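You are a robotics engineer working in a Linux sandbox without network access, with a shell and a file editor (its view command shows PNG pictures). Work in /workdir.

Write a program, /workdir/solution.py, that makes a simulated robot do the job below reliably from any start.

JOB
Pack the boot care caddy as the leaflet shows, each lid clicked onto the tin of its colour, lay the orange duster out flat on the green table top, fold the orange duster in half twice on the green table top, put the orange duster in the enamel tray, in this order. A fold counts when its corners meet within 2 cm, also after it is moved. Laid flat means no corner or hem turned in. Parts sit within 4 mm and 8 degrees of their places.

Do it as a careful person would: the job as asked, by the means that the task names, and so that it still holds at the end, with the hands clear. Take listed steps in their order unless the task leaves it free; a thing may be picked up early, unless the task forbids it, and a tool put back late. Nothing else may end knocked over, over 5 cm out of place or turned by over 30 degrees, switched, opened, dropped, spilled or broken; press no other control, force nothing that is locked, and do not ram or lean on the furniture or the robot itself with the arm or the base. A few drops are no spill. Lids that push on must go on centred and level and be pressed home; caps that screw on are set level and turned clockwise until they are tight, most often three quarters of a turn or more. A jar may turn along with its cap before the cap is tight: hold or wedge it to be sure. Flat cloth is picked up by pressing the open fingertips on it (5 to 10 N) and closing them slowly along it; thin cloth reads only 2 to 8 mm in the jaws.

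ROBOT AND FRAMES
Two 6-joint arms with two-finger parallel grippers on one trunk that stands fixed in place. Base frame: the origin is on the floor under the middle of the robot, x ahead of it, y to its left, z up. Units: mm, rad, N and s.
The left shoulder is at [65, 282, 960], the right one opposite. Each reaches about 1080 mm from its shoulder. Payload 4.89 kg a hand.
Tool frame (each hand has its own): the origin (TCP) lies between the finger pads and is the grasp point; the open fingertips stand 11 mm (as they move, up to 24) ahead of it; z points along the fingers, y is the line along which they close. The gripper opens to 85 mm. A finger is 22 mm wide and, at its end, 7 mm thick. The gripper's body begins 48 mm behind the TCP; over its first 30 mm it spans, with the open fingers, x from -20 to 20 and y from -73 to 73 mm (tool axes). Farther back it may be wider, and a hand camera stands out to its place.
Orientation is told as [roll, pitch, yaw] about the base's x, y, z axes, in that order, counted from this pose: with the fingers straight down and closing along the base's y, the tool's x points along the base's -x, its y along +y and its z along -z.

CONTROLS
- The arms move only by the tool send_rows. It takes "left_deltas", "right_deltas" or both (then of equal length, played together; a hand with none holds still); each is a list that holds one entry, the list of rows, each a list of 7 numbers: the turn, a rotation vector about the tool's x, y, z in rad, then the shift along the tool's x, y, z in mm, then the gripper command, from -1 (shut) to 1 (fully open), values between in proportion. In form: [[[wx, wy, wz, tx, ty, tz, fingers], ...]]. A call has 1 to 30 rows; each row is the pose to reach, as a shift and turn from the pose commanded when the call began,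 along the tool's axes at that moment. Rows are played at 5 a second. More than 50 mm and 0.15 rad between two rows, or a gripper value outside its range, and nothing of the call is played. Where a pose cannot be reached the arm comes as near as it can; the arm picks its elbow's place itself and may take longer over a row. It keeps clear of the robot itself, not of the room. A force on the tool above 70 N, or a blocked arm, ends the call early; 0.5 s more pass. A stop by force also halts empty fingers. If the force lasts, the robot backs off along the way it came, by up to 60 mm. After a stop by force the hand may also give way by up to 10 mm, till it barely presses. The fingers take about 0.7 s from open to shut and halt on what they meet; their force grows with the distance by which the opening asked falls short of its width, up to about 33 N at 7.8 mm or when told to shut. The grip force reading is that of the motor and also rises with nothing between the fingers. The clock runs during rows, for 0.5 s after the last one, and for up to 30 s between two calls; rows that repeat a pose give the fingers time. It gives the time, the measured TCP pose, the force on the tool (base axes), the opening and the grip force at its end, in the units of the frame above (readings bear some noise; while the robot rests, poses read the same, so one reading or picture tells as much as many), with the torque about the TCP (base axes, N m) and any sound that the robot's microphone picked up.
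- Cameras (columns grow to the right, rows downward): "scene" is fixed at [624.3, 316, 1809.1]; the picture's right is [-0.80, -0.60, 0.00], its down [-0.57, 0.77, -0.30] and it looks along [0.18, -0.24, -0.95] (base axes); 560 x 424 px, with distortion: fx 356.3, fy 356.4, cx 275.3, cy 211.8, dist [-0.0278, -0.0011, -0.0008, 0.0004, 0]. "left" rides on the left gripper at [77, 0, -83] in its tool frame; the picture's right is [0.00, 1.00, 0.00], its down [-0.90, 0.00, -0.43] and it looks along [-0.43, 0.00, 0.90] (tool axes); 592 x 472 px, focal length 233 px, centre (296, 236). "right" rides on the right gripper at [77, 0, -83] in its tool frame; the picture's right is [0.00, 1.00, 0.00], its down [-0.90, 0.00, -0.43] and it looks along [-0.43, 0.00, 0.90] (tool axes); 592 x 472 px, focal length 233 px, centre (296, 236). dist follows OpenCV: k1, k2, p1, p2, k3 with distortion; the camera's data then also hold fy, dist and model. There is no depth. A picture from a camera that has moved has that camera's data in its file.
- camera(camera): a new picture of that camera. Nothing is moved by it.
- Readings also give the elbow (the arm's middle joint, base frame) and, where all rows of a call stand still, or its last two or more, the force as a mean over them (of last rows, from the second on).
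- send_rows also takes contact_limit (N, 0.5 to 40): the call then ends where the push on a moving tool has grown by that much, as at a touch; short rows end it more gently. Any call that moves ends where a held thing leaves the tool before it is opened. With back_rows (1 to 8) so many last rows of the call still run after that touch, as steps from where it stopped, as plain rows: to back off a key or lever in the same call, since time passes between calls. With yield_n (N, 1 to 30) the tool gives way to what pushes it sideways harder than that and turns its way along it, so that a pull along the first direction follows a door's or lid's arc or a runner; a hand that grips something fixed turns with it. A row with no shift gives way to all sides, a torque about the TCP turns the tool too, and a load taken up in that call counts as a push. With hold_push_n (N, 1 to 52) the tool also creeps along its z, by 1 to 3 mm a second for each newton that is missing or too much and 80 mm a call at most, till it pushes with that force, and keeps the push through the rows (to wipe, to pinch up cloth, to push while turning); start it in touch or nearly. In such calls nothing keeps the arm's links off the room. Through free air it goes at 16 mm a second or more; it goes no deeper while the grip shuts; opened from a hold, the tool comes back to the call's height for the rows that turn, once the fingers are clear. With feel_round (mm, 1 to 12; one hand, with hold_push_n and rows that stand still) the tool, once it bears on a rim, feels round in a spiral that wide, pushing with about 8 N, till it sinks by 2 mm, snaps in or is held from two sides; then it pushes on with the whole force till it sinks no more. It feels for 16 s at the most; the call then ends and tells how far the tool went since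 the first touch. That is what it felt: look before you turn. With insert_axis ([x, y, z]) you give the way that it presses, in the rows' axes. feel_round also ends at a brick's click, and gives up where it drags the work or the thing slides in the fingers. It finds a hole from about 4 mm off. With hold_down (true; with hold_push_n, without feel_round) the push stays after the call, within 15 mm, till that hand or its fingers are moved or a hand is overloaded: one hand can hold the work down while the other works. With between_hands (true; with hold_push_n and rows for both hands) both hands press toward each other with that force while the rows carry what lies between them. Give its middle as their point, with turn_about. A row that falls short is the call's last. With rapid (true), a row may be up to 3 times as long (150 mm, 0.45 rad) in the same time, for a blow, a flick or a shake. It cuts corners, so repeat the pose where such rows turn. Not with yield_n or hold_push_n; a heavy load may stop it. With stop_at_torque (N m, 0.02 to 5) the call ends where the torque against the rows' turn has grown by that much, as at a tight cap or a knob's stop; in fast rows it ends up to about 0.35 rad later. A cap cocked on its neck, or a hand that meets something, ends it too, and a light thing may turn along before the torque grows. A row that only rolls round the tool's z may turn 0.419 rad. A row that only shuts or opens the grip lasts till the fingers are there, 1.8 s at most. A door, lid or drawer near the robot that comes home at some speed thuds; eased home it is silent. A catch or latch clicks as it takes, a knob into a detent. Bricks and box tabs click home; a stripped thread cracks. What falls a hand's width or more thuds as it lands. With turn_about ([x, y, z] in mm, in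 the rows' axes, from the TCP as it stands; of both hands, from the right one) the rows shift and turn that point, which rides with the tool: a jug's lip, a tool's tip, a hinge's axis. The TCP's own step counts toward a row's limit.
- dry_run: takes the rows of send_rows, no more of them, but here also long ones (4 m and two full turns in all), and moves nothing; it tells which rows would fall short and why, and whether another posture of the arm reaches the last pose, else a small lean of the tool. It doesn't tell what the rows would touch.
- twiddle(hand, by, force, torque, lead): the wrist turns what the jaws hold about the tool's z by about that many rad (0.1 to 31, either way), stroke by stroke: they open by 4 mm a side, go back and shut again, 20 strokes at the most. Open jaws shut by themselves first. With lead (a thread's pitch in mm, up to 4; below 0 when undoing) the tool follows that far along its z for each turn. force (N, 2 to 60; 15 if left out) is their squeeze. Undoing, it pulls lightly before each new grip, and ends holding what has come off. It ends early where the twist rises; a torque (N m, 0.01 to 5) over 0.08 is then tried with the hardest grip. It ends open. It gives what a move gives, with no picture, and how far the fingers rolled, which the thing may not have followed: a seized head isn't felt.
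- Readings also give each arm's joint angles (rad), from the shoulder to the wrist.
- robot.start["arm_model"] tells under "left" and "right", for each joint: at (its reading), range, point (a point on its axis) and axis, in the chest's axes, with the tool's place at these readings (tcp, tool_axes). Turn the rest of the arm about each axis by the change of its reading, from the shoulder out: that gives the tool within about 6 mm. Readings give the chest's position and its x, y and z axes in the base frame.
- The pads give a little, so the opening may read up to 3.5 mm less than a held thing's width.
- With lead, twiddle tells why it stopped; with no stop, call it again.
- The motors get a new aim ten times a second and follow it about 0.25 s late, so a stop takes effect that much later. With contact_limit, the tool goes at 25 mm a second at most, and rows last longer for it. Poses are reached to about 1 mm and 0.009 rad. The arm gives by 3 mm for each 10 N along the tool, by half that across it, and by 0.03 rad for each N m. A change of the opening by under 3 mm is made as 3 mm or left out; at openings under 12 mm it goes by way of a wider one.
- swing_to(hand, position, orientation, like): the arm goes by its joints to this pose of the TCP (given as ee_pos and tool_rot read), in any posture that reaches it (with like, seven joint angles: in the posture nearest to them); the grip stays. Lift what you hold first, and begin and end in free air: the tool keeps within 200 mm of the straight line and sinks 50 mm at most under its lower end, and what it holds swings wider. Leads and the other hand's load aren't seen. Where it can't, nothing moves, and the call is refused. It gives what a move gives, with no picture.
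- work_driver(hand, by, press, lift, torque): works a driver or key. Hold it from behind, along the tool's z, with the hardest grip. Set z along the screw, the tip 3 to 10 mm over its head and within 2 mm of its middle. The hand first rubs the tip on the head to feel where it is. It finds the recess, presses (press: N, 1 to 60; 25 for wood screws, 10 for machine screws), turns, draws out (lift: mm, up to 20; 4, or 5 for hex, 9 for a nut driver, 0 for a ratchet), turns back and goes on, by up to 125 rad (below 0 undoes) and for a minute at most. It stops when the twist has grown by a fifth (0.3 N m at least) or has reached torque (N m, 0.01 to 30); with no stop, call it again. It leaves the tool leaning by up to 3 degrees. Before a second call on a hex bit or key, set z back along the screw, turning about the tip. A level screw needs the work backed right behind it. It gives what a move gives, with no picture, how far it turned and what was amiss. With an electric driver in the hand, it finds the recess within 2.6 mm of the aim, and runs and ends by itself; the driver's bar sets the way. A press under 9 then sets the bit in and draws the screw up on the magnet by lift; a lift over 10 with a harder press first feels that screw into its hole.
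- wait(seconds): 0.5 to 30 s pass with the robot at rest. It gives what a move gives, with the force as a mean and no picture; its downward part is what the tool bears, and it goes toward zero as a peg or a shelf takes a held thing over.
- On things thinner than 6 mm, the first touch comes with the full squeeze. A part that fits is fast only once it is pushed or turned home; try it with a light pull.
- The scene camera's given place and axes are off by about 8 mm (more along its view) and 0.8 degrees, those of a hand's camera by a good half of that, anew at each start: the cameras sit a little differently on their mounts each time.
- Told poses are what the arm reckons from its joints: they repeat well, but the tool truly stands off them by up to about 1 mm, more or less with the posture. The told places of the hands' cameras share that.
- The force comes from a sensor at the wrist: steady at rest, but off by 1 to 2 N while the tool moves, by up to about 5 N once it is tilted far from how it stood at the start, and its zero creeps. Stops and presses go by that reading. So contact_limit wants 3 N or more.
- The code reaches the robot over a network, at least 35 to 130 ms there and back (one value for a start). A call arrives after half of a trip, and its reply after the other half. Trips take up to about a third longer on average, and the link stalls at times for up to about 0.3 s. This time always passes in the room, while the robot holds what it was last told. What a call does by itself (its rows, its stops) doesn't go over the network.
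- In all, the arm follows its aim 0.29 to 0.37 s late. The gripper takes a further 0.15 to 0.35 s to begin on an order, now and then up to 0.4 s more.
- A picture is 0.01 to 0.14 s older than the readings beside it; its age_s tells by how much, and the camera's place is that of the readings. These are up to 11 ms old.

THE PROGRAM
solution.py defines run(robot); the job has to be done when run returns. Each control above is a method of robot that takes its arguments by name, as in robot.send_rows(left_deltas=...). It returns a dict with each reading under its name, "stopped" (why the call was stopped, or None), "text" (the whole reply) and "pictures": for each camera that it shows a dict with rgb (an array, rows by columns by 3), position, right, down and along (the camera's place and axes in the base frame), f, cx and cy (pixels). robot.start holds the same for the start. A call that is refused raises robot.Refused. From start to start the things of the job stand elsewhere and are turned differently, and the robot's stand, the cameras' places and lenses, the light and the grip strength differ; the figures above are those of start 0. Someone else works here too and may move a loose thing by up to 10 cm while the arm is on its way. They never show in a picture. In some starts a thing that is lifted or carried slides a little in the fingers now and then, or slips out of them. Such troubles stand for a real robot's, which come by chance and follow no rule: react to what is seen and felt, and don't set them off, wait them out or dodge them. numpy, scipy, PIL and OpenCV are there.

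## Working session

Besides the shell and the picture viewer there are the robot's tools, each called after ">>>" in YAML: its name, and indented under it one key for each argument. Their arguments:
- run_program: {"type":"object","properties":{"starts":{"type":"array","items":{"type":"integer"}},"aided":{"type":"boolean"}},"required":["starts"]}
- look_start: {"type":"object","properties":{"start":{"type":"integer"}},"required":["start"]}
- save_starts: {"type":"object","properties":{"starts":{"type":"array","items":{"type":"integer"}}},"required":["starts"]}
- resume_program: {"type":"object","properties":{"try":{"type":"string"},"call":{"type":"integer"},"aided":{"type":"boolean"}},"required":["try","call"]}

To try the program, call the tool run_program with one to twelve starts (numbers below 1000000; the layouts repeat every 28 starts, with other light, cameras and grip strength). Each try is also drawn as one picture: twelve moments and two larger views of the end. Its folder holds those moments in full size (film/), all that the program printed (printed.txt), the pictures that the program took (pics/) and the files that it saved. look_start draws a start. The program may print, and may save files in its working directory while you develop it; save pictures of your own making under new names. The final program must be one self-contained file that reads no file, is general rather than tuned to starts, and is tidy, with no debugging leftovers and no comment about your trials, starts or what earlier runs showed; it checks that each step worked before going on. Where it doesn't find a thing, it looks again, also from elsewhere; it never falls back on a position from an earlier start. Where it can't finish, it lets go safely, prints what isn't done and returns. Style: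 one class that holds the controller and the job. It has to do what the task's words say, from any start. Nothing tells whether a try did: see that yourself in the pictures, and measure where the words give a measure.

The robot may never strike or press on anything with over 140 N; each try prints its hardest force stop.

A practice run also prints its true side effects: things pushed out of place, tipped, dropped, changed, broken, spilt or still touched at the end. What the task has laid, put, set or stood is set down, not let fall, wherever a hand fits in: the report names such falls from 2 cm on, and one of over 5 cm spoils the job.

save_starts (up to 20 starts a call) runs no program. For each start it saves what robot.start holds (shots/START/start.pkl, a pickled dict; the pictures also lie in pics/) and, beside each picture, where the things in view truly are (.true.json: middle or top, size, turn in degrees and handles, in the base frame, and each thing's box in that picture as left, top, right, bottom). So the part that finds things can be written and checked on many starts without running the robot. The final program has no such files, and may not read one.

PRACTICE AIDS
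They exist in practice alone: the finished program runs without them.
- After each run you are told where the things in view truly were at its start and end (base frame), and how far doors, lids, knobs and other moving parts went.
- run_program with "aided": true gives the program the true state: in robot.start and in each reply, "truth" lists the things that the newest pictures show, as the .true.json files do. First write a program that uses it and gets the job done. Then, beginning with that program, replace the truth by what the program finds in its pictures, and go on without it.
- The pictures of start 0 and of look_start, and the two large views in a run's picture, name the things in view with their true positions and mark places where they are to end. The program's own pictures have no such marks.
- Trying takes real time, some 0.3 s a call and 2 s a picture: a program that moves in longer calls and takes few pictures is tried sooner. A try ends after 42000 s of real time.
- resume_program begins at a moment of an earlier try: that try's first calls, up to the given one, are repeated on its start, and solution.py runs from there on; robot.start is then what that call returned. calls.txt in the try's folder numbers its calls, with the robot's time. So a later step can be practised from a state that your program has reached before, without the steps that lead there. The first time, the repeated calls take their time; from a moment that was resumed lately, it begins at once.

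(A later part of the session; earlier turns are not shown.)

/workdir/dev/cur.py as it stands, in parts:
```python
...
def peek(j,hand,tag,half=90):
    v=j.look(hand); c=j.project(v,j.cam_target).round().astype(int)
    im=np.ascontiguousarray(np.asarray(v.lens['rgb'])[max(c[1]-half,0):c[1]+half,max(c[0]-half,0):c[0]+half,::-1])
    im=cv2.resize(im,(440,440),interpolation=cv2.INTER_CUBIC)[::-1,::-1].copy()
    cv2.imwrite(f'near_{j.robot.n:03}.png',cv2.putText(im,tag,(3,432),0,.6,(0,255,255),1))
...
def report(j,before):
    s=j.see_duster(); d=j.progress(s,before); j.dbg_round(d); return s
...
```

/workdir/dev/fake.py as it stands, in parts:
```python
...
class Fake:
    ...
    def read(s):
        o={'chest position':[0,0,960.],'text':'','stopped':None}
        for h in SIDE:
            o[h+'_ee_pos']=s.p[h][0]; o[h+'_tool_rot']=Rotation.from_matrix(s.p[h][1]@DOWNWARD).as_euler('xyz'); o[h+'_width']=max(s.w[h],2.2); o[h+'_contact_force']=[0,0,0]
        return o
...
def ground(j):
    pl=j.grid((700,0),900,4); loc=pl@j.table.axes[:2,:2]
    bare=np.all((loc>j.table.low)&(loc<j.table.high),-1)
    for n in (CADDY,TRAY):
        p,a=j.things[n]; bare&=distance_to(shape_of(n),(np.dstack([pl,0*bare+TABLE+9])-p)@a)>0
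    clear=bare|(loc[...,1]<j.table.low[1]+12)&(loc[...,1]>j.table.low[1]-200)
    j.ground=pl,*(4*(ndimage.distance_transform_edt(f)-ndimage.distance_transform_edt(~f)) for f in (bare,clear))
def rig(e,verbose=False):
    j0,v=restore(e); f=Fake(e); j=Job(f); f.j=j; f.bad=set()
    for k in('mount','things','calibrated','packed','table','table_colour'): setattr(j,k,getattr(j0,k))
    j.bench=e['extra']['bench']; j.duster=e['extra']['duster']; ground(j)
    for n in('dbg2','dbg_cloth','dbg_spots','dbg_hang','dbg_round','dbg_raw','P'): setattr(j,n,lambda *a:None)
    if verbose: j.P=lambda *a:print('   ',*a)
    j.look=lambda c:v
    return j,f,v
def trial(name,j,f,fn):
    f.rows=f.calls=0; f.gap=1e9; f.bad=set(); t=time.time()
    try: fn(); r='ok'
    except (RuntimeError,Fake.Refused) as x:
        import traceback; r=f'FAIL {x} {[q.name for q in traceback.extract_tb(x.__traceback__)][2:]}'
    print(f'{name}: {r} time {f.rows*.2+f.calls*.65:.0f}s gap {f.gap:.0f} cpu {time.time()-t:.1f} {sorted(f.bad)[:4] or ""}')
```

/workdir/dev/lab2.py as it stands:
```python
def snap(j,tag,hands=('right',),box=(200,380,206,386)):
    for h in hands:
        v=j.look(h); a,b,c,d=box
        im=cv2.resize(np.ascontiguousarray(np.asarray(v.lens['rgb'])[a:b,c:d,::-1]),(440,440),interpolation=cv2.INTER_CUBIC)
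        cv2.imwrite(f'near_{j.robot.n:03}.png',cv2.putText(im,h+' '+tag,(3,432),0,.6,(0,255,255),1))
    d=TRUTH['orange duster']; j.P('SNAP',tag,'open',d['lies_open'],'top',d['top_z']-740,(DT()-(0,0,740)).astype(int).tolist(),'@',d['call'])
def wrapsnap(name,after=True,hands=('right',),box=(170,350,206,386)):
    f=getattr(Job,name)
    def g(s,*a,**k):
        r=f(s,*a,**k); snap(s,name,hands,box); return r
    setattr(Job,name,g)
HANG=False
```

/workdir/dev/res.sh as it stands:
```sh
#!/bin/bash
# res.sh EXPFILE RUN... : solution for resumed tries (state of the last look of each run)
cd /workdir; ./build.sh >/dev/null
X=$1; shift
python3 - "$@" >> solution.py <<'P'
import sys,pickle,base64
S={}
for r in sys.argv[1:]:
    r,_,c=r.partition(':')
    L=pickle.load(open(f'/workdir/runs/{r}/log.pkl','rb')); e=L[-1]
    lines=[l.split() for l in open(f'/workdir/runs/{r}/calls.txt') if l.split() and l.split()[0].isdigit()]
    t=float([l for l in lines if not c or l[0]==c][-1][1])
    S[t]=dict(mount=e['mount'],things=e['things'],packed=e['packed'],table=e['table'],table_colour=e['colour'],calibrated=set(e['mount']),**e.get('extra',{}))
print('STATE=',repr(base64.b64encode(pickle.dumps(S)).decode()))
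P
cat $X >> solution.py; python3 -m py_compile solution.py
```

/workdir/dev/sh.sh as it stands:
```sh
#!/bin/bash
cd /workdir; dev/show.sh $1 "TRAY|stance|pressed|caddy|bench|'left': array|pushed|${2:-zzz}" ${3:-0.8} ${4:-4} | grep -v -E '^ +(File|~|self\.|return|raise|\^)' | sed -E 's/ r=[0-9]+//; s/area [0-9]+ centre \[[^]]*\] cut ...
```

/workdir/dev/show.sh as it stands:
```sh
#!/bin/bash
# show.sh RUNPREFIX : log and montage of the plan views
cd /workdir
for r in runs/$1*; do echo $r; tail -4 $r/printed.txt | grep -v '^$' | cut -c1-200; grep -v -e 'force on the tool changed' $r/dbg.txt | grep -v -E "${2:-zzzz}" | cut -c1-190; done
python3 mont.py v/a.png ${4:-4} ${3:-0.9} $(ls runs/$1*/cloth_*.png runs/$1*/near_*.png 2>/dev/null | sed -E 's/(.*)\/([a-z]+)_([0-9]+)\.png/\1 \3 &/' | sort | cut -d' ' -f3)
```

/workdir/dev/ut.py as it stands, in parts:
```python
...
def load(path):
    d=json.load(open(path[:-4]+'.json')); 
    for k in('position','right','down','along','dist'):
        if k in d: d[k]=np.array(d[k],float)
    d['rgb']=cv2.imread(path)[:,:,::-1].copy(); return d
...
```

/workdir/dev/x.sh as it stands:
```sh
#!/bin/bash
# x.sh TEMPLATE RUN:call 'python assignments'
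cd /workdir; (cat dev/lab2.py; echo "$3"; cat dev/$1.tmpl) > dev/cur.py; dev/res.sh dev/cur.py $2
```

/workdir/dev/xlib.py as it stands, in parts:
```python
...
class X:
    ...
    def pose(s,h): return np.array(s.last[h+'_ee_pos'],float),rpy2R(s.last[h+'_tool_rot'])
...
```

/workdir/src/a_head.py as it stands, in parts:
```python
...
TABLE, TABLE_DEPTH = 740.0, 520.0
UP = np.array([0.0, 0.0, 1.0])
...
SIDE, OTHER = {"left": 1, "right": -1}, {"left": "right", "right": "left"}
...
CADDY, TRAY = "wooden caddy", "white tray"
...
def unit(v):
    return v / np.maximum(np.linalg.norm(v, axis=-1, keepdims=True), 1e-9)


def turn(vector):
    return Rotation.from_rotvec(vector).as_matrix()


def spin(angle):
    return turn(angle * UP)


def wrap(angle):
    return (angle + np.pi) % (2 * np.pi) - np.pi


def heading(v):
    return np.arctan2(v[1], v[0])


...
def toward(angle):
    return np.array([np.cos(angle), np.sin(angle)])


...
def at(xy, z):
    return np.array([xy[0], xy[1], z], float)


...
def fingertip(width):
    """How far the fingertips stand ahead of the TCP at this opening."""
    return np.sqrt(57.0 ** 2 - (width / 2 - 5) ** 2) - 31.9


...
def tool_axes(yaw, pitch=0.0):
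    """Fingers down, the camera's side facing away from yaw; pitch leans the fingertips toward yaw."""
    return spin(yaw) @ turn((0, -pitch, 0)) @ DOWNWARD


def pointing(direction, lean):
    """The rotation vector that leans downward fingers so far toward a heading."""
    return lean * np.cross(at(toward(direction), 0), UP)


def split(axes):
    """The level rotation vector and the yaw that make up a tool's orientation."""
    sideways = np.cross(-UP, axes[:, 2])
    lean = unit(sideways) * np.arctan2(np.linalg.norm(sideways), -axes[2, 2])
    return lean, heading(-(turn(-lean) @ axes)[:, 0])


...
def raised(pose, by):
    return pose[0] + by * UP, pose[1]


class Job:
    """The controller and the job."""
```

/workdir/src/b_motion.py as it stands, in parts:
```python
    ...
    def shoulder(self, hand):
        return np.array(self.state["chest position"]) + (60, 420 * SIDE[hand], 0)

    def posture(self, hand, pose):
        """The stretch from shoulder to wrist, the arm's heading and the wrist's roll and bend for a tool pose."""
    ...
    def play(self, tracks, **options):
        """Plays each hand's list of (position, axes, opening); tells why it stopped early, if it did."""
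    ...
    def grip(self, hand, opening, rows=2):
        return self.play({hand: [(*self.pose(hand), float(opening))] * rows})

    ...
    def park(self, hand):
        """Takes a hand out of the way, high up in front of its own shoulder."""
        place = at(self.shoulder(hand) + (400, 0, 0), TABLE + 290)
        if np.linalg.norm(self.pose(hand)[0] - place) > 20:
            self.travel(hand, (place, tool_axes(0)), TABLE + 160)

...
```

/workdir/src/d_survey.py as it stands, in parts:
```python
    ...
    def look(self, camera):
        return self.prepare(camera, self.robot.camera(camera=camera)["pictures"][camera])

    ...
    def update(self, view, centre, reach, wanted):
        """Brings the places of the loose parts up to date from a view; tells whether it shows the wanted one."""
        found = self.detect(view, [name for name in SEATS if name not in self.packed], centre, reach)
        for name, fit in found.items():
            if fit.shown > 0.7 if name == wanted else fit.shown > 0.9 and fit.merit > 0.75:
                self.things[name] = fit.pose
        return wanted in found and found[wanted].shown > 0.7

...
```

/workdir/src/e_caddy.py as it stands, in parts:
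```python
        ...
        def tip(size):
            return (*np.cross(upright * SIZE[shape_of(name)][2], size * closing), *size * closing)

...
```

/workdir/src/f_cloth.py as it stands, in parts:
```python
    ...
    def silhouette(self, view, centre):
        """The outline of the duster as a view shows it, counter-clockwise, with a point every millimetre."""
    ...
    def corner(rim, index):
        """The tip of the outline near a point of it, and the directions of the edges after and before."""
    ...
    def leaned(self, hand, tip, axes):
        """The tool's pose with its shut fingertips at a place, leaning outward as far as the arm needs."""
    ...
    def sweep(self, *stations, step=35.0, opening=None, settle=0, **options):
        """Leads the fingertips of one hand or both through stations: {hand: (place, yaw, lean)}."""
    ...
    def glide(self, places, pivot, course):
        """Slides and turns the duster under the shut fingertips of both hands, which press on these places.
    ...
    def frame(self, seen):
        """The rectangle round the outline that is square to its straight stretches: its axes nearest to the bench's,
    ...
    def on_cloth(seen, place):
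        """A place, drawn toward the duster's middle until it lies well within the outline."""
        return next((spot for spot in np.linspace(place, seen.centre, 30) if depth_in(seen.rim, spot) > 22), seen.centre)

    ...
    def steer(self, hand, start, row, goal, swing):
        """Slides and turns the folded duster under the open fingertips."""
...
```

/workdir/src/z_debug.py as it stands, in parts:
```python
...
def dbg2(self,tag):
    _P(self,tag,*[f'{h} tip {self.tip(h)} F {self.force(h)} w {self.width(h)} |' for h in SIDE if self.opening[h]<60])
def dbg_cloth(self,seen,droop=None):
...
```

View /workdir/v/a.png

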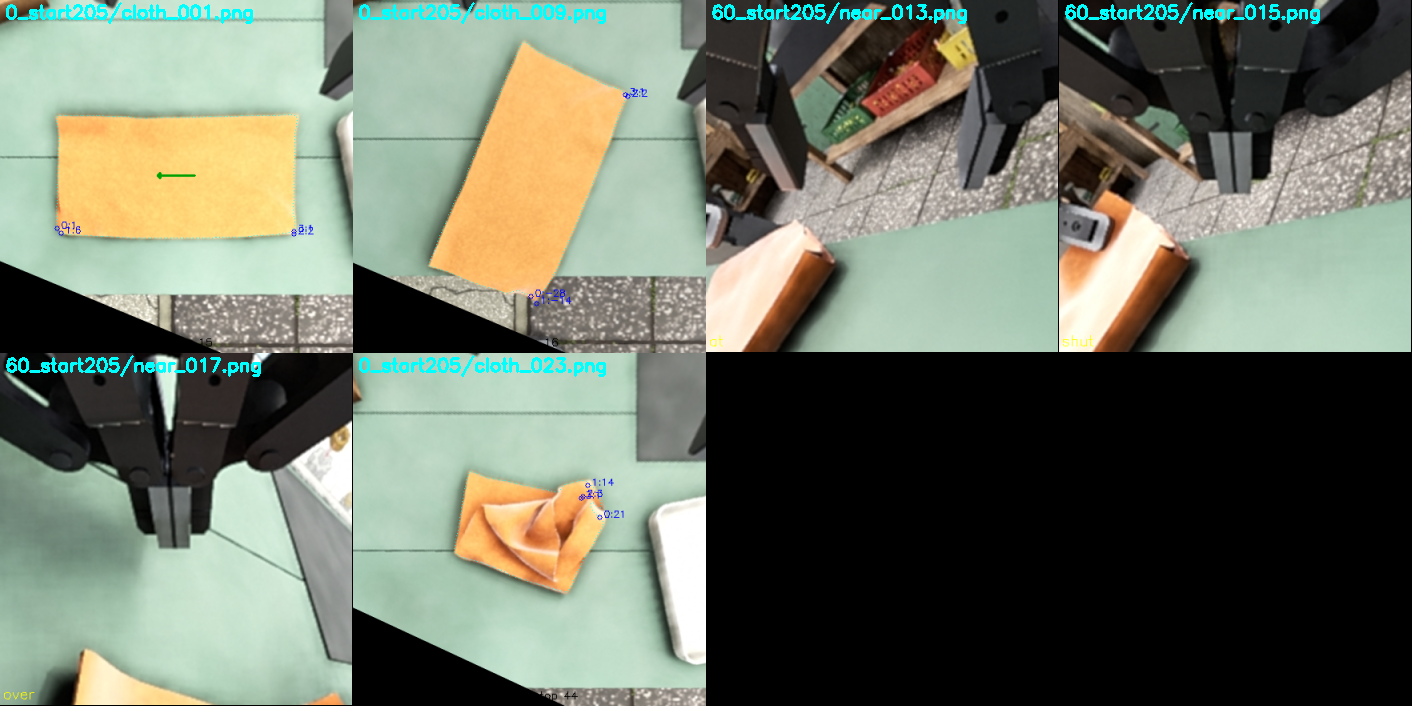

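```bash
cd /workdir; cat > dev/front.inc <<'E'
def present(j,s,swing,length,jut):
    b=j.bench; fr=j.frame(s); row=toward(heading(b.aside)-swing/2) if abs(swing)>0.6 or fr.width>200 else unit(fr.aside+fr.ahead)
    j.glide({h:j.on_cloth(s,fr.centre+side*105*row) for h,side in SIDE.items()},fr.centre,[(b.edge+(length/2-jut)*b.ahead,swing)])
def jaw(j,h,lean,toe=0.25,yaw=None):
    a=heading(j.bench.ahead) if yaw is None else yaw; u=a-SIDE[h]*toe
    ax=turn(pointing(a,lean-LEAN))@turn(pointing(u,LEAN))@tool_axes(u-SIDE[h]*np.pi/2)
    return split(ax)[::-1]
def clasp(j,places,**k):
    b=j.bench
    def st(back,up): return {h:(at(p-back*b.ahead,TABLE+up),*jaw(j,h,LEAN,**k)) for h,p in places.items()}
    for h in places: j.P('reach',h,[np.round(j.posture(h,j.leaned(h,q[h][0],turn(q[h][2])@tool_axes(q[h][1]))),2).tolist() for q in (st(30,0),st(0,0))])
    j.sweep(st(25,110),step=45,opening=70)
    j.sweep(st(25,-6),settle=1)
    j.sweep(st(0,-4),contact_limit=8)
    for h in places: j.cam_target=j.tip(h); peek(j,h,'at',110)
    j.play({h:[(*raised(j.pose(h),r),w) for r,w in((1,52),(2,36),(3,22),(5,10),(6,0),(6,0),(6,0))] for h in places}); j.dbg2('clasped')
    for h in places: j.cam_target=j.tip(h); peek(j,h,'shut',110)
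def front_fold(j,s,length,low=14):
    b=j.bench; fr=j.frame(s); pl={}; depth={}
    for h,side in SIDE.items():
        far=j.corner(s.rim,np.argmax(s.rim@(fr.ahead+side*fr.aside))).tip
        along=(s.rim-b.edge)@b.ahead; band=s.rim[(along>0)&(along<25)]
        across=side*((side*(band-b.edge)@b.aside).max()-INSET)
        pl[h]=b.edge-8*b.ahead+across*b.aside; depth[h]=length-((far-pl[h])@b.ahead)
    j.P('places',pl,depth)
    clasp(j,pl)
    def st(along,up,lean): return {h:(at(p+along*b.ahead,TABLE+up),*jaw(j,h,lean)) for h,p in pl.items()}
    j.sweep(st(5,60,0.9),st(0,150,0.4),st(-35,298,0.1),step=25,settle=2); j.dbg2('up')
    j.sweep(st(-35,190,0.1),st(60,165,0),st(FAR,135,0),step=22,settle=1)
    j.sweep(st(FAR-35,105,0.3),st(FAR-80,65,0.7),step=15,settle=2)
    goal={}
    for h,side in SIDE.items():
        v=j.silhouette(j.look(h),at(pl[h],TABLE)); j.dbg_cloth(v)
        c=j.corner(v.rim,np.argmax(v.rim@(-b.ahead+side*b.aside)))
        goal[h]=c.tip+depth[h]*b.ahead-side*INSET*b.aside; j.P('goal',h,c.tip,c.blunt,goal[h]-pl[h])
    mid=(goal['left']+goal['right'])/2; row=unit(goal['left']-goal['right'])*np.linalg.norm(pl['left']-pl['right'])/2
    pl={h:mid+side*row for h,side in SIDE.items()}
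    j.sweep(st(10,35,1.0),st(0,low,LEAN),step=12,settle=2); j.dbg2('over')
    j.cam_target=j.tip('right'); peek(j,'right','over',110); j.dbg_cloth(None)
    j.play({h:[(*raised(j.pose(h),3),w) for w in(14,14,14,14)] for h in SIDE})
    j.sweep(st(-38,low+5,LEAN),step=9)
    j.sweep(st(-40,120,0.8))
    j.duster=mid+50*b.ahead
LEAN=1.15; INSET=15; FAR=190
E
(cat dev/side.inc dev/front.inc; cat <<'E'
def experiment(j):
    j.pinched={}
    s=j.silhouette(j.look('left'),at(j.duster,TABLE)); j.dbg_cloth(s); fr=j.frame(s)
    present(j,s,np.pi/2-fr.yaw,fr.width,0)
    s=report(j,2); fr=j.frame(s)
    present(j,s,-fr.yaw,fr.depth,32)
    s=report(j,2)
    front_fold(j,s,fr.depth); report(j,2)
E
) > dev/x27.tmpl; dev/x.sh x27 "058_start205:342" ''
python3 - <<'E'
import re
s=open('/workdir/dev/fake.py').read()
s=s[:s.index('def rig(')]+'''def entry(run,call=None):
    L=pickle.load(open(f'/workdir/runs/{run}/log.pkl','rb')); e=[x for x in L if call in (None,x['call'])][-1]
    e['extra']['ground']=L[-1]['extra'].get('ground'); return e
def rig(e,verbose=False):
    f=Fake(e); j=Job(f); f.j=j; f.bad=set()
    j.mount=dict(e['mount']); j.things=dict(e['things']); j.calibrated=set(j.mount); j.packed=list(e['packed']); j.table=e['table']; j.table_colour=dict(e['colour'])
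    j.bench=e['extra']['bench']; j.duster=e['extra']['duster']; j.ground=e['extra'].get('ground')
    if j.ground is None: ground(j)
    for n in('dbg2','dbg_cloth','dbg_spots','dbg_hang','dbg_round','dbg_raw','P'): setattr(j,n,lambda *a:None)
    if verbose: j.P=lambda *a:print('   ',*a)
    j.look=lambda c:None
    return j,f,None
def sheet(centre,depth,width,yaw):
    c=np.array([(-1,-1),(1,-1),(1,1),(-1,1),(-1,-1)])*(depth/2,width/2)@spin(yaw)[:2,:2].T+centre
    rim=np.concatenate([np.linspace(a,b,int(np.linalg.norm(b-a)),endpoint=False) for a,b in zip(c,c[1:])])
    return SimpleNamespace(rim=rim,area=depth*width,cut=False,view=None,centre=np.array(centre,float))
'''+s[s.index('def trial('):]
open('/workdir/dev/fake.py','w').write(s)
E
cat > dev/t25.py <<'E'
from fake import *
exec(open('/workdir/dev/front.inc').read()); peek=lambda *a:None
for run in ('058_start205','058_start215','058_start223','058_start212','058_start222'):
  for W in (300,152):
    j,f,_=rig(entry(run),W==152); b=j.bench; a=heading(b.ahead)
    f.p={h:(at(j.shoulder(h)+(400,0,0),TABLE+290),tool_axes(0)) for h in SIDE}; j.state.update(f.read())
    j.silhouette=lambda v,c:sheet(b.edge+90*b.ahead,150,W,a)
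    if W<200:
        trial(run+' turn',j,f,lambda:present(j,sheet(b.edge+90*b.ahead,150,300,a),np.pi/2,300,0))
    trial(run+' slide',j,f,lambda:present(j,sheet(b.edge+150*b.ahead,300,W,a),0,300,32))
    trial(run+' fold',j,f,lambda:front_fold(j,sheet(b.edge+118*b.ahead,300,W,a),300))
E
cd dev; python3 t25.py | grep -v -e goal -e places | cut -c1-200
```

```text
058_start205 slide: ok time 12s gap 90 cpu 0.2 
058_start205 fold: ok time 27s gap 96 cpu 0.7 
058_start205 turn: ok time 15s gap 25 cpu 0.2 
058_start205 slide: FAIL the arms would meet ['present', 'glide', 'touch_down', 'sweep', 'play'] time 0s gap 1000000000 cpu 0.1 
    reach left [[387.97, -0.52, 1.46, 4.41], [406.63, -0.48, 1.47, 4.35]]
    reach right [[385.68, 0.51, -1.47, 4.42], [404.66, 0.47, -1.48, 4.36]]
058_start205 fold: ok time 28s gap 24 cpu 0.7 
058_start215 slide: ok time 13s gap 90 cpu 0.2 
058_start215 fold: ok time 27s gap 96 cpu 0.7 [('left', 2, np.float64(260.0), np.float64(2.0)), ('left', 2, np.float64(280.0), np.float64(2.0)), ('left', 2, np.float64(300.0), np.float64(2.0)), ('left
058_start215 turn: ok time 15s gap 24 cpu 0.2 
058_start215 slide: FAIL the arms would meet ['present', 'glide', 'touch_down', 'sweep', 'play'] time 0s gap 1000000000 cpu 0.1 
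    reach left [[324.3, -0.22, 1.58, 4.65], [345.47, -0.2, 1.59, 4.57]]
    reach right [[460.33, 0.72, -1.37, 4.16], [476.93, 0.68, -1.39, 4.12]]
058_start215 fold: ok time 28s gap 24 cpu 0.7 
058_start223 slide: ok time 12s gap 90 cpu 0.2 
058_start223 fold: ok time 27s gap 96 cpu 0.6 [('right', 2, np.float64(320.0), np.float64(-2.0))]
058_start223 turn: ok time 15s gap 25 cpu 0.2 
058_start223 slide: FAIL the arms would meet ['present', 'glide', 'touch_down', 'sweep', 'play'] time 0s gap 1000000000 cpu 0.1 
    reach left [[432.95, -0.64, 1.4, 4.25], [450.51, -0.6, 1.42, 4.21]]
    reach right [[348.99, 0.34, -1.53, 4.55], [369.39, 0.31, -1.55, 4.48]]
058_start223 fold: ok time 28s gap 24 cpu 0.7 
058_start212 slide: ok time 14s gap 44 cpu 0.2 
058_start212 fold: ok time 70s gap 52 cpu 0.9 [('right', 1, np.float64(580.0), np.float64(3.0)), ('right', 1, np.float64(590.0), np.float64(-3.0)), ('right', 2, np.float64(580.0), np.float64(3.0)), ('
058_start212 turn: FAIL the arms would meet ['present', 'glide', 'play'] time 12s gap 25 cpu 0.2 
058_start212 slide: FAIL the arms would meet ['present', 'glide', 'touch_down', 'sweep', 'play'] time 0s gap 1000000000 cpu 0.1 
    reach left [[609.97, -0.87, -1.05, 1.48], [581.83, -0.84, -1.02, 1.56]]
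    reach right [[516.6, 0.18, 2.98, 2.55], [530.09, 0.23, 3.1, 2.65]]
058_start212 fold: ok time 71s gap 17 cpu 0.9 [('right', 1, np.float64(510.0), np.float64(-3.0)), ('right', 1, np.float64(510.0), np.float64(3.0)), ('right', 2, np.float64(510.0), np.float64(3.0)), ('
058_start222 slide: ok time 15s gap 49 cpu 0.2 
058_start222 fold: ok time 48s gap 56 cpu 0.9 [('right', 1, np.float64(600.0), np.float64(3.0)), ('right', 1, np.float64(610.0), np.float64(-3.0)), ('right', 2, np.float64(600.0), np.float64(3.0)), ('
058_start222 turn: FAIL the arms would meet ['present', 'glide', 'play'] time 12s gap 25 cpu 0.2 
058_start222 slide: FAIL the arms would meet ['present', 'glide', 'touch_down', 'sweep', 'play'] time 0s gap 1000000000 cpu 0.1 
    reach left [[566.8, -0.82, -1.0, 1.6], [538.87, -0.78, -0.96, 1.69]]
    reach right [[543.86, 0.26, -3.12, 2.68], [560.63, 0.3, -3.01, 2.77]]
058_start222 fold: ok time 28s gap 24 cpu 0.7 [('right', 1, np.float64(530.0), np.float64(-3.0)), ('right', 1, np.float64(540.0), np.float64(-3.0)), ('right', 2, np.float64(540.0), np.float64(-3.0)), 
```

>>> resume_program:
  try: "058_start205"
  call: 342
  aided: true

```text
start 205: the program ran to its end; ended at 798 s after 42 calls; force stops 0; side effects: none; picture: runs/061_start205/film.png
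truly, at the start (base frame, mm): boot care caddy middle [966.0, 296.0, 753.0], turned -71.0 degrees; black polish tin middle [720.0, 298.0, 757.0], turned -60.0 degrees; red polish tin middle [745.0, 210.0, 757.0], turned -71.0 degrees; green polish tin middle [687.0, 50.0, 757.0], turned 33.0 degrees; black shoe brush middle [826.0, 170.0, 757.0], turned -74.0 degrees; yellow shoe brush middle [798.0, 374.0, 757.0], turned -176.0 degrees; leather oil bottle middle [880.0, -17.0, 777.0], turned -180.0 degrees; black tin lid middle [659.0, 206.0, 746.0], turned -90.0 degrees; red tin lid middle [652.0, 397.0, 746.0], turned -96.0 degrees; green tin lid middle [628.0, 301.0, 746.0], turned 80.0 degrees; orange duster middle [943.0, -376.0, 764.0], its own corners [[1001.0, -310.0, 744.0], [1025.0, -358.0, 745.0], [859.0, -373.0, 759.0], [884.0, -282.0, 746.0]], 28% lying open; green table top top [850.0, -260.0, 740.0], turned -90.0 degrees; tray top [737.0, -313.0, 744.0], turned -79.0 degrees; enamel tray middle [737.0, -313.0, 752.0], turned -79.0 degrees; roller wing nut middle [790.0, -725.0, 883.0], turned -90.0 degrees; end collar middle [790.0, -725.0, 866.0], turned -90.0 degrees
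truly, at the end (base frame, mm): boot care caddy middle [966.0, 296.0, 753.0], turned -71.0 degrees; red polish tin middle [978.0, 325.0, 769.0], turned -59.0 degrees; green polish tin middle [1001.0, 262.0, 769.0], turned 46.0 degrees; black shoe brush middle [914.0, 341.0, 769.0], turned -71.0 degrees; yellow shoe brush middle [953.0, 225.0, 769.0], turned 109.0 degrees; leather oil bottle middle [1021.0, 206.0, 789.0], turned 171.0 degrees; black tin lid middle [956.0, 390.0, 783.0], turned -89.0 degrees; red tin lid middle [978.0, 325.0, 783.0], turned -131.0 degrees; green tin lid middle [1001.0, 262.0, 783.0], turned 69.0 degrees; orange duster middle [644.0, -1.0, 743.0], its own corners [[608.0, -58.0, 745.0], [591.0, -66.0, 760.0], [573.0, -71.0, 718.0], [569.0, -72.0, 725.0]], 26% lying open; green table top top [850.0, -260.0, 740.0], turned -90.0 degrees; tray top [737.0, -313.0, 744.0], turned -79.0 degrees; enamel tray middle [737.0, -313.0, 752.0], turned -79.0 degrees
```

```bash
cd /workdir; dev/sh.sh 061 reach
```

```text
runs/061_start205
 1 t=714 CLOTH open 0.49 top 755.0 [[674,149,741],[668,144,746],[667,-147,742],[670,-147,741]]
 7 t=729 glided left tip [691.2 52.5 740.9] F [1. 0.8 4.7] w 0.0 | right tip [797.5 -54.1 741.3] F [-1.9 -0.5 5.6] w 0.0 |
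 11 t=737 CLOTH open 0.51 top 755.0 [[594,-64,741],[599,-70,746],[888,-75,742],[888,-72,741]]
 11 t=737 frame -0.7 304 152 fill 0.959 miss 12 blunt [5.7 4.9 2.3 0.7] [92. 90. 84. 90.]
 11 t=737 ROUND done 0 open 0.51 top 15.0 pairs [ 3. 9. 289. 289. 294. 294.]
 17 t=750 glided left tip [763.9 50.6 740.8] F [1.1 0.1 3.6] w 0.0 | right tip [659. -53. 741.2] F [ 0.1 -0.2 5. ] w 0.0 |
 21 t=757 CLOTH open 0.5 top 755.0 [[572,-63,720],[569,-69,733],[857,-72,742],[858,-69,741]]
 21 t=757 frame 0.3 298 153 fill 0.954 miss 11 blunt [1.8 5.5 2.2 0.7] [102. 88. 84. 92.]
 21 t=757 ROUND done 0 open 0.5 top 15.0 pairs [ 3. 15. 286. 287. 288. 289.]
 27 t=770 clasped left tip [584.1 60.2 742.7] F [ 0.6 -1.2 0.8] w 2.6 | right tip [585.5 -60.2 742.2] F [-2. 0.4 3.9] w 3.3 |
 30 t=774 up left tip [ 551.6 61.4 1037.5] F [-0.1 -0.2 -0.4] w 2.6 | right tip [ 549. -59.7 1037.6] F [-0.4 0.4 0.9] w 3.3 |
 33 t=781 CLOTH open 0.31 top 822.0 [[696,-52,802],[683,-67,821],[569,-71,724],[570,-74,729]]
 33 t=781 goal left [585.7 74. ] 2.107604092848851 [24.4 -1.4]
 34 t=781 CLOTH open 0.31 top 822.0 [[696,-52,802],[683,-67,821],[569,-71,724],[570,-74,729]]
 34 t=781 goal right [577.4 -71.5] 0.3778095228897025 [23.4 3.6]
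 35 t=784 over left tip [609.4 61.5 753.9] F [ 0.1 -0.9 -2. ] w 2.6 | right tip [608.7 -58.7 754.4] F [-1.7 0.2 4. ] w 2.6 |
 36 t=784 CLOTH None open 0.26 top 765.0 [[611,-52,752],[590,-67,764],[575,-72,717],[569,-73,726]]
 42 t=797 CLOTH open 0.26 top 762.0 [[608,-58,745],[591,-66,760],[573,-71,718],[569,-72,725]]
 42 t=797 frame -1.2 153 156 fill 0.926 miss 16 blunt [7.4 3.2 2.7 5.2] [ 79. 86. 93. 100.]
 42 t=797 ROUND done 3 open 0.26 top 22.0 pairs [ 8. 24. 42. 46. 46. 46.]
```

View /workdir/v/a.png

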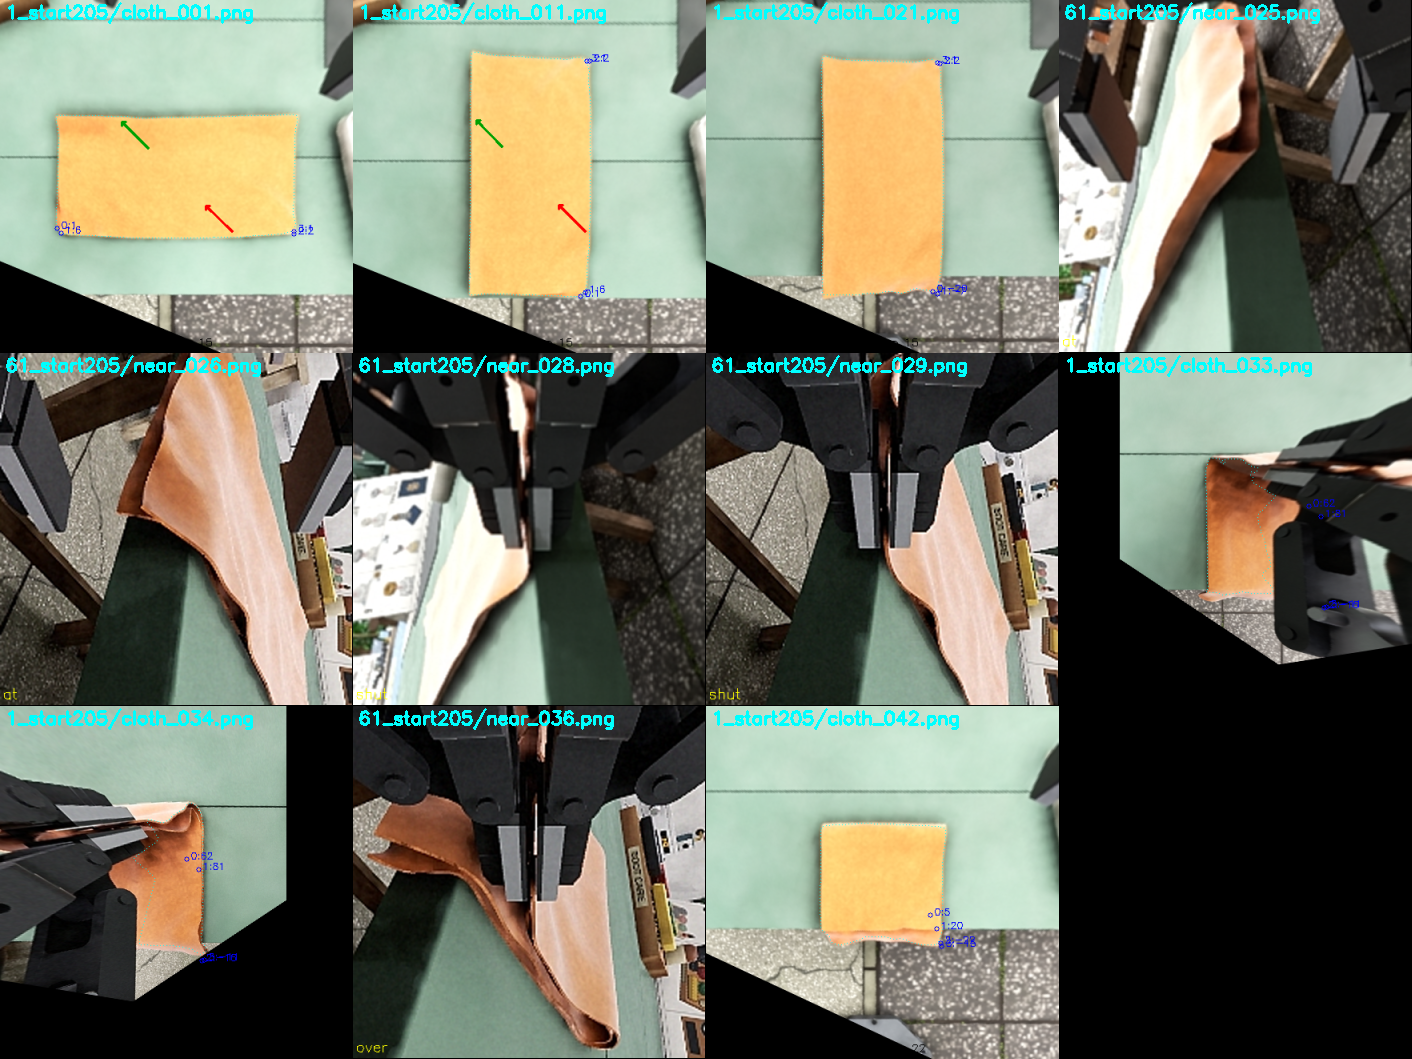

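```bash
cd /workdir; python3 - <<'E'
s=open('dev/front.inc').read()
a=s.index('def clasp'); b=s.index('def front_fold')
s=s[:a]+'''def clasp(j,places,**k):
    b=j.bench
    def st(back,up,w):
        o={}
        for h,p in places.items():
            yaw,lean=jaw(j,h,LEAN,**k); ax=turn(lean)@tool_axes(yaw)
            o[h]=(at(p-back*b.ahead,TABLE+up)+(fingertip(0)-fingertip(w))*ax[:,2]+w/2*ax[:,1]*np.sign(ax[2,1]),yaw,lean)
        return o
    j.sweep(st(42,80,64),step=45,opening=64)
    j.sweep(st(42,-40,64),st(12,-40,64),settle=1)
    j.sweep(st(0,-40,64),st(0,-6,64),step=10,settle=1)
    for w in (48,32,16): j.sweep(st(0,-3,w),opening=w,settle=1)
    if 'right' in places: j.cam_target=j.tip('right'); peek(j,'right','at',110)
    j.sweep(st(0,1,0),opening=0,settle=3); j.dbg2('clasped')
def grips(j,s,hands):
    b=j.bench; along=(s.rim-b.edge)@b.ahead; band=s.rim[(along>0)&(along<25)]
    return {h:b.edge-8*b.ahead+SIDE[h]*((SIDE[h]*(band-b.edge)@b.aside).max()-INSET)*b.aside for h in hands}
def stow1(j,s,h='right'):
    b=j.bench; fr=j.frame(s); j.crease=b.ahead; side=SIDE[h]
    j.park(OTHER[h]); j.steer(h,fr.centre,fr.aside,fr.centre+b.ahead*(fr.depth/2-37-(fr.centre-b.edge)@b.ahead),0)
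    s=report(j,3); j.park(OTHER[h])
    p=grips(j,s,[h])[h]-7*b.ahead-side*7*b.aside; y0=heading(b.ahead)-side*np.pi/4
    clasp(j,{h:p},toe=0,yaw=y0)
    c,ax=j.things[TRAY]; y1=y0+wrap(4*(heading(ax[:,0])+np.pi/4-y0))/4; u=toward(y1)
    def st(p,up,lean,y): return {h:(at(p,TABLE+up),*jaw(j,h,lean,0,y))}
    j.sweep(st(p+10*toward(y0),60,0.8,y0),st(p+60*toward(y0),150,0.3,y0),st(p+80*toward(y0),225,0,y0),step=22)
    j.sweep(st(c[:2]+100*u,225,0,y1),step=25,settle=3); j.dbg2('hang')
    j.cam_target=j.tip(h)-60*UP; peek(j,h,'hang',150)
    j.sweep(st(c[:2]+90*u,186,0,y1),st(c[:2]+40*u,155,0.2,y1),st(c[:2]-35*u,85,0.5,y1),st(c[:2]-76*u,20,0.65,y1),step=15,settle=2); j.dbg2('laid')
    j.cam_target=j.tip(h); peek(j,h,'laid',150); j.dbg_cloth(None)
    j.grip(h,16,4)
    j.sweep(st(c[:2]-106*u,58,0.65,y1),step=9); j.sweep(st(c[:2]-116*u,140,0.4,y1)); j.duster=c[:2]
'''+s[b:]
s=s.replace('FAR=190','FAR=240')
open('dev/front.inc','w').write(s)
E
(cat dev/side.inc dev/front.inc; cat <<'E'
def experiment(j):
    j.pinched={}
    s=j.silhouette(j.look('left'),at(j.bench.centre,TABLE)); fr=j.frame(s)
    present(j,s,-fr.yaw,fr.depth,36)
    s=report(j,2)
    front_fold(j,s,fr.depth); s=report(j,2)
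    stow1(j,s); report(j,3)
E
) > dev/x27.tmpl; dev/x.sh x27 "061_start205:11" ''
```

```text
(no output)
```

>>> resume_program:
  try: "061_start205"
  call: 11
  aided: true

```text
start 205: the program ran to its end; ended at 32 s after 1 calls; force stops 0; side effects: none; picture: runs/062_start205/film.png
truly, at the start (base frame, mm): boot care caddy middle [966.0, 296.0, 753.0], turned -71.0 degrees; black polish tin middle [720.0, 298.0, 757.0], turned -60.0 degrees; red polish tin middle [745.0, 210.0, 757.0], turned -71.0 degrees; green polish tin middle [687.0, 50.0, 757.0], turned 33.0 degrees; black shoe brush middle [826.0, 170.0, 757.0], turned -74.0 degrees; yellow shoe brush middle [798.0, 374.0, 757.0], turned -176.0 degrees; leather oil bottle middle [880.0, -17.0, 777.0], turned -180.0 degrees; black tin lid middle [659.0, 206.0, 746.0], turned -90.0 degrees; red tin lid middle [652.0, 397.0, 746.0], turned -96.0 degrees; green tin lid middle [628.0, 301.0, 746.0], turned 80.0 degrees; orange duster middle [943.0, -376.0, 764.0], its own corners [[1001.0, -310.0, 744.0], [1025.0, -358.0, 745.0], [859.0, -373.0, 759.0], [884.0, -282.0, 746.0]], 28% lying open; green table top top [850.0, -260.0, 740.0], turned -90.0 degrees; tray top [737.0, -313.0, 744.0], turned -79.0 degrees; enamel tray middle [737.0, -313.0, 752.0], turned -79.0 degrees; roller wing nut middle [790.0, -725.0, 883.0], turned -90.0 degrees; end collar middle [790.0, -725.0, 866.0], turned -90.0 degrees
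truly, at the end (base frame, mm): boot care caddy middle [966.0, 296.0, 753.0], turned -71.0 degrees; black polish tin middle [720.0, 298.0, 757.0], turned -60.0 degrees; red polish tin middle [745.0, 210.0, 757.0], turned -71.0 degrees; green polish tin middle [687.0, 50.0, 757.0], turned 33.0 degrees; black shoe brush middle [826.0, 170.0, 757.0], turned -74.0 degrees; yellow shoe brush middle [798.0, 374.0, 757.0], turned -176.0 degrees; leather oil bottle middle [880.0, -17.0, 777.0], turned -180.0 degrees; black tin lid middle [659.0, 206.0, 746.0], turned -90.0 degrees; red tin lid middle [652.0, 397.0, 746.0], turned -96.0 degrees; green tin lid middle [628.0, 301.0, 746.0], turned 80.0 degrees; orange duster middle [943.0, -376.0, 764.0], its own corners [[1001.0, -310.0, 744.0], [1025.0, -358.0, 745.0], [859.0, -373.0, 759.0], [884.0, -282.0, 746.0]], 28% lying open; green table top top [850.0, -260.0, 740.0], turned -90.0 degrees; tray top [737.0, -313.0, 744.0], turned -79.0 degrees; enamel tray middle [737.0, -313.0, 752.0], turned -79.0 degrees
Traceback (most recent call last):
  File "solution.py", line 1929, in run
    experiment(j)
    ~~~~~~~~~~^^^
  File "solution.py", line 2041, in experiment
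    s=j.silhouette(j.look('left'),at(j.bench.centre,TABLE)); fr=j.frame(s)
                                                                ~~~~~~~^^^
  File "solution.py", line 1551, in frame
    chords = heading((np.roll(seen.rim, -15, 0) - np.roll(seen.rim, 15, 0)).T)
                              ^^^^^^^^
AttributeError: 'NoneType' object has no attribute 'rim'
```

```bash
cd /workdir; dev/sh.sh 062 'reach|glided' 0.7 5
```

```text
runs/062_start205
 chords = heading((np.roll(seen.rim,-15,0) - np.roll(seen.rim,15,0)).T)
AttributeError: 'NoneType' object has no attribute 'rim'grep: runs/062_start205/dbg.txt: No such file or directory
Traceback (most recent call last):
  File "/workdir/mont.py", line 15, in <module>
    mont(sys.argv[4:],cols,out,sc,[f.replace('/pics','')[-24:] for f in sys.argv[4:]])
    ~~~~^^^^^^^^^^^^^^^^^^^^^^^^^^^^^^^^^^^^^^^^^^^^^^^^^^^^^^^^^^^^^^^^^^^^^^^^^^^^^^
  File "/workdir/mont.py", line 5, in mont
    h=max(i.shape[0] for i in ims);w=max(i.shape[1] for i in ims)
ValueError: max() iterable argument is empty
```

View /workdir/v/a.png

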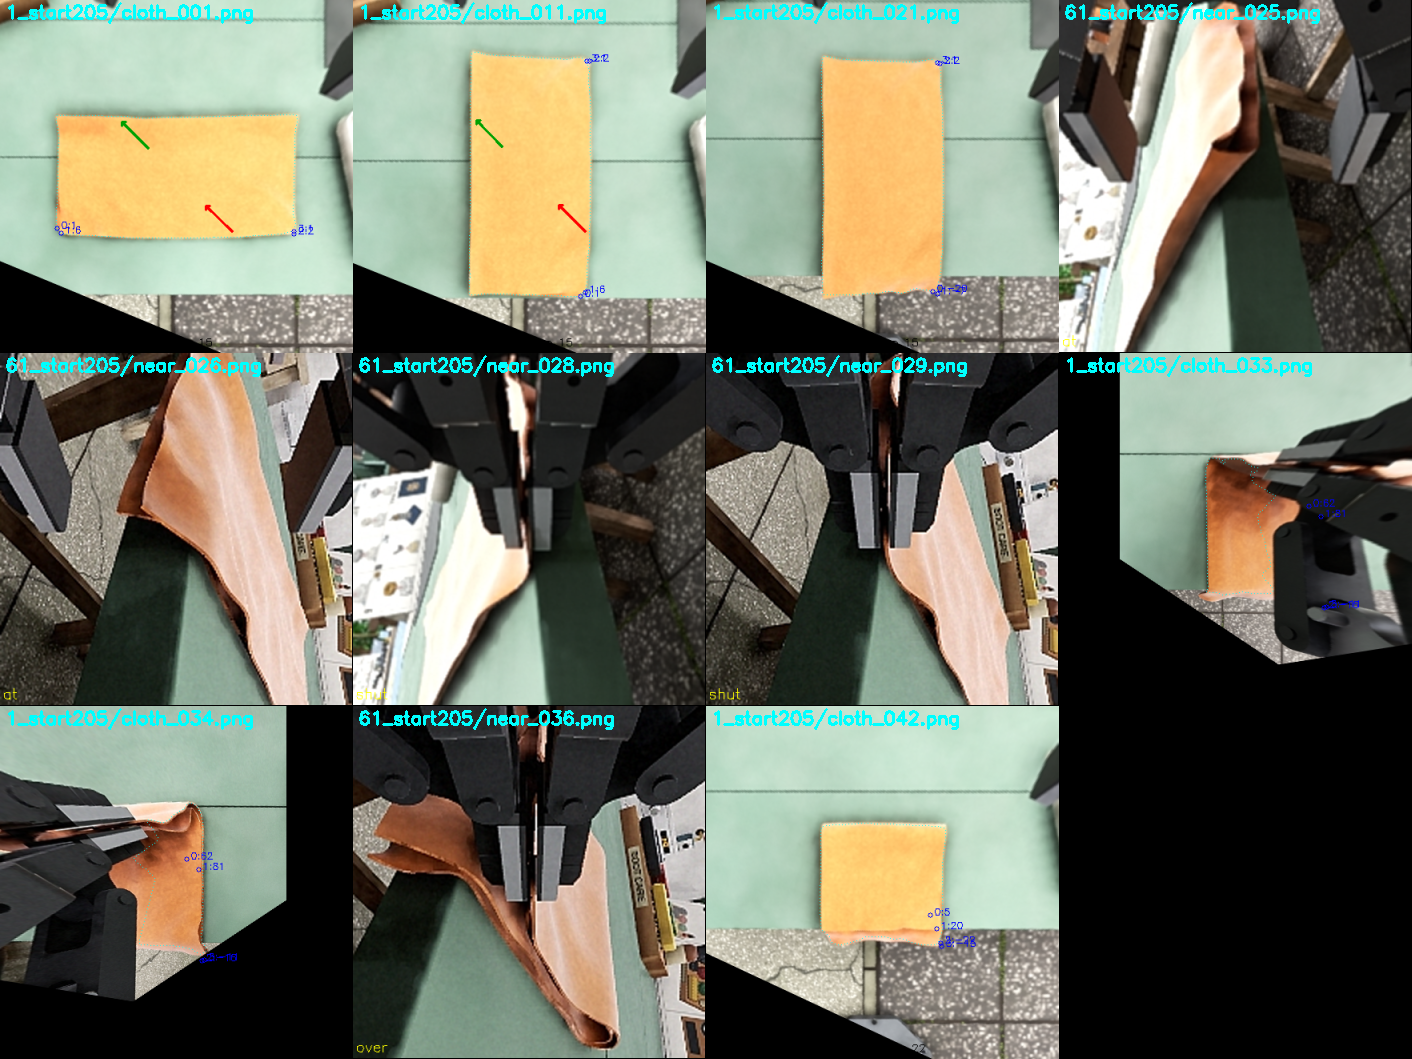

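```bash
cd /workdir; cat > dev/x27.body <<'E'
def experiment(j):
    j.pinched={}
    s=j.silhouette(j.look('left'),at(j.bench.centre,TABLE)); fr=j.frame(s)
    present(j,s,np.pi/2-fr.yaw,fr.width,36)
    s=report(j,2)
    front_fold(j,s,fr.width); s=report(j,2)
    stow1(j,s); report(j,3)
E
cat dev/side.inc dev/front.inc dev/x27.body > dev/x27.tmpl; dev/x.sh x27 "058_start205:342" ''
```

```text
(no output)
```

>>> resume_program:
  try: "058_start205"
  call: 342
  aided: true

```text
start 205: the program ran to its end; ended at 805 s after 43 calls; force stops 0; side effects: none; picture: runs/063_start205/film.png
truly, at the start (base frame, mm): boot care caddy middle [966.0, 296.0, 753.0], turned -71.0 degrees; black polish tin middle [720.0, 298.0, 757.0], turned -60.0 degrees; red polish tin middle [745.0, 210.0, 757.0], turned -71.0 degrees; green polish tin middle [687.0, 50.0, 757.0], turned 33.0 degrees; black shoe brush middle [826.0, 170.0, 757.0], turned -74.0 degrees; yellow shoe brush middle [798.0, 374.0, 757.0], turned -176.0 degrees; leather oil bottle middle [880.0, -17.0, 777.0], turned -180.0 degrees; black tin lid middle [659.0, 206.0, 746.0], turned -90.0 degrees; red tin lid middle [652.0, 397.0, 746.0], turned -96.0 degrees; green tin lid middle [628.0, 301.0, 746.0], turned 80.0 degrees; orange duster middle [943.0, -376.0, 764.0], its own corners [[1001.0, -310.0, 744.0], [1025.0, -358.0, 745.0], [859.0, -373.0, 759.0], [884.0, -282.0, 746.0]], 28% lying open; green table top top [850.0, -260.0, 740.0], turned -90.0 degrees; tray top [737.0, -313.0, 744.0], turned -79.0 degrees; enamel tray middle [737.0, -313.0, 752.0], turned -79.0 degrees; roller wing nut middle [790.0, -725.0, 883.0], turned -90.0 degrees; end collar middle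 [790.0, -725.0, 866.0], turned -90.0 degrees
truly, at the end (base frame, mm): boot care caddy middle [966.0, 296.0, 753.0], turned -71.0 degrees; black polish tin middle [956.0, 390.0, 769.0], turned -59.0 degrees; red polish tin middle [978.0, 325.0, 769.0], turned -59.0 degrees; green polish tin middle [1001.0, 262.0, 769.0], turned 46.0 degrees; black shoe brush middle [914.0, 341.0, 769.0], turned -71.0 degrees; yellow shoe brush middle [953.0, 225.0, 769.0], turned 109.0 degrees; leather oil bottle middle [1021.0, 206.0, 789.0], turned 171.0 degrees; black tin lid middle [956.0, 390.0, 783.0], turned -89.0 degrees; red tin lid middle [978.0, 325.0, 783.0], turned -131.0 degrees; green tin lid middle [1001.0, 262.0, 783.0], turned 69.0 degrees; orange duster middle [700.0, 6.0, 745.0], its own corners [[627.0, -53.0, 748.0], [624.0, -54.0, 751.0], [635.0, -68.0, 745.0], [634.0, -68.0, 747.0]], 27% lying open; green table top top [850.0, -260.0, 740.0], turned -90.0 degrees; tray top [737.0, -313.0, 744.0], turned -79.0 degrees; enamel tray middle [737.0, -313.0, 752.0], turned -79.0 degrees
 report(j,3)
    ~~~~~^^^^^
  File "solution.py", line 2001, in stow1
    p=grips(j,s,[h])[h]-7*b.ahead-side*7*b.aside; y0=heading(b.ahead)-side*np.pi/4
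      ~~~~~^^^^^^^^^
  File "solution.py", line 1996, in grips
    return {h:b.edge-8*b.ahead+SIDE[h]*((SIDE[h]*(band-b.edge)@b.aside).max()-INSET)*b.aside for h in hands}
                                        ~~~~~~~~~~~~~~~~~~~~~~~~~~~~~~~~~~~^^
    return umr_maximum(a, axis, None, out, keepdims, initial, where)
ValueError: zero-size array to reduction operation maximum which has no identity
```

```bash
cd /workdir; dev/sh.sh 063 'reach|glided' 0.7 5
```

```text
runs/063_start205
ValueError: zero-size  to reduction operation maximum which has no identity
 11 t=736 CLOTH open 0.5 top 753.0 [[577,-64,713],[566,-69,729],[852,-76,742],[853,-73,741]]
 11 t=736 frame -1.2 294 153 fill 0.948 miss 13 blunt [5.4 2. 1.4 0.8] [ 90. 86. 92. 106.]
 11 t=736 ROUND done 0 open 0.5 top 13.0 pairs [ 3. 20. 277. 278. 286. 287.]
 19 t=752 clasped left tip [585.5 60.5 743.5] F [ 0.6 -0.7 4.8] w 2.3 | right tip [585.5 -60.6 743.1] F [-0.4 0.9 7.2] w 2.3 |
 20 t=755 up left tip [ 551.4 59.9 1035.8] F [ 0. 0.6 -0.9] w 2.3 | right tip [ 552.3 -59.5 1036.5] F [-0.4 -0.1 0.5] w 2.3 |
 23 t=763 CLOTH open 0.32 top 826.0 [[726,-54,826],[729,-64,825],[637,-65,747],[638,-65,749]]
 23 t=763 goal left [634.5 80.5] 2.7505544235179564 [73.1 5.1]
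 24 t=763 CLOTH open 0.32 top 826.0 [[727,-54,826],[729,-64,825],[637,-65,747],[638,-65,749]]
 24 t=763 goal right [633.6 -61.7] 2.4532454433188278 [79.4 14. ]
 25 t=767 over left tip [657.7 70. 753.8] F [ 0.1 -1.4 -1.4] w 2.3 | right tip [664.6 -50.5 755.1] F [-1.1 0.4 7. ] w 2.3 |
 26 t=767 CLOTH None open 0.27 top 766.0 [[639,-45,765],[642,-55,766],[637,-66,746],[637,-66,748]]
 32 t=779 CLOTH open 0.28 top 760.0 [[634,-50,753],[638,-57,756],[637,-67,745],[637,-67,746]]
 32 t=779 frame -0.2 151 160 fill 0.945 miss 8 blunt [3.2 4.7 2.6 6.1] [93. 81. 94. 89.]
 32 t=779 ROUND done 3 open 0.28 top 20.0 pairs [ 1. 9. 14. 15. 19. 19.]
 42 t=802 CLOTH open 0.27 top 761.0 [[627,-53,748],[624,-54,751],[635,-68,745],[634,-68,747]]
 42 t=802 frame -2.7 151 160 fill 0.954 miss 12 blunt [6.1 3.1 2.9 4.2] [98. 87. 96. 89.]
 42 t=802 ROUND done 3 open 0.27 top 21.0 pairs [ 2. 4. 17. 17. 18. 19.]
```

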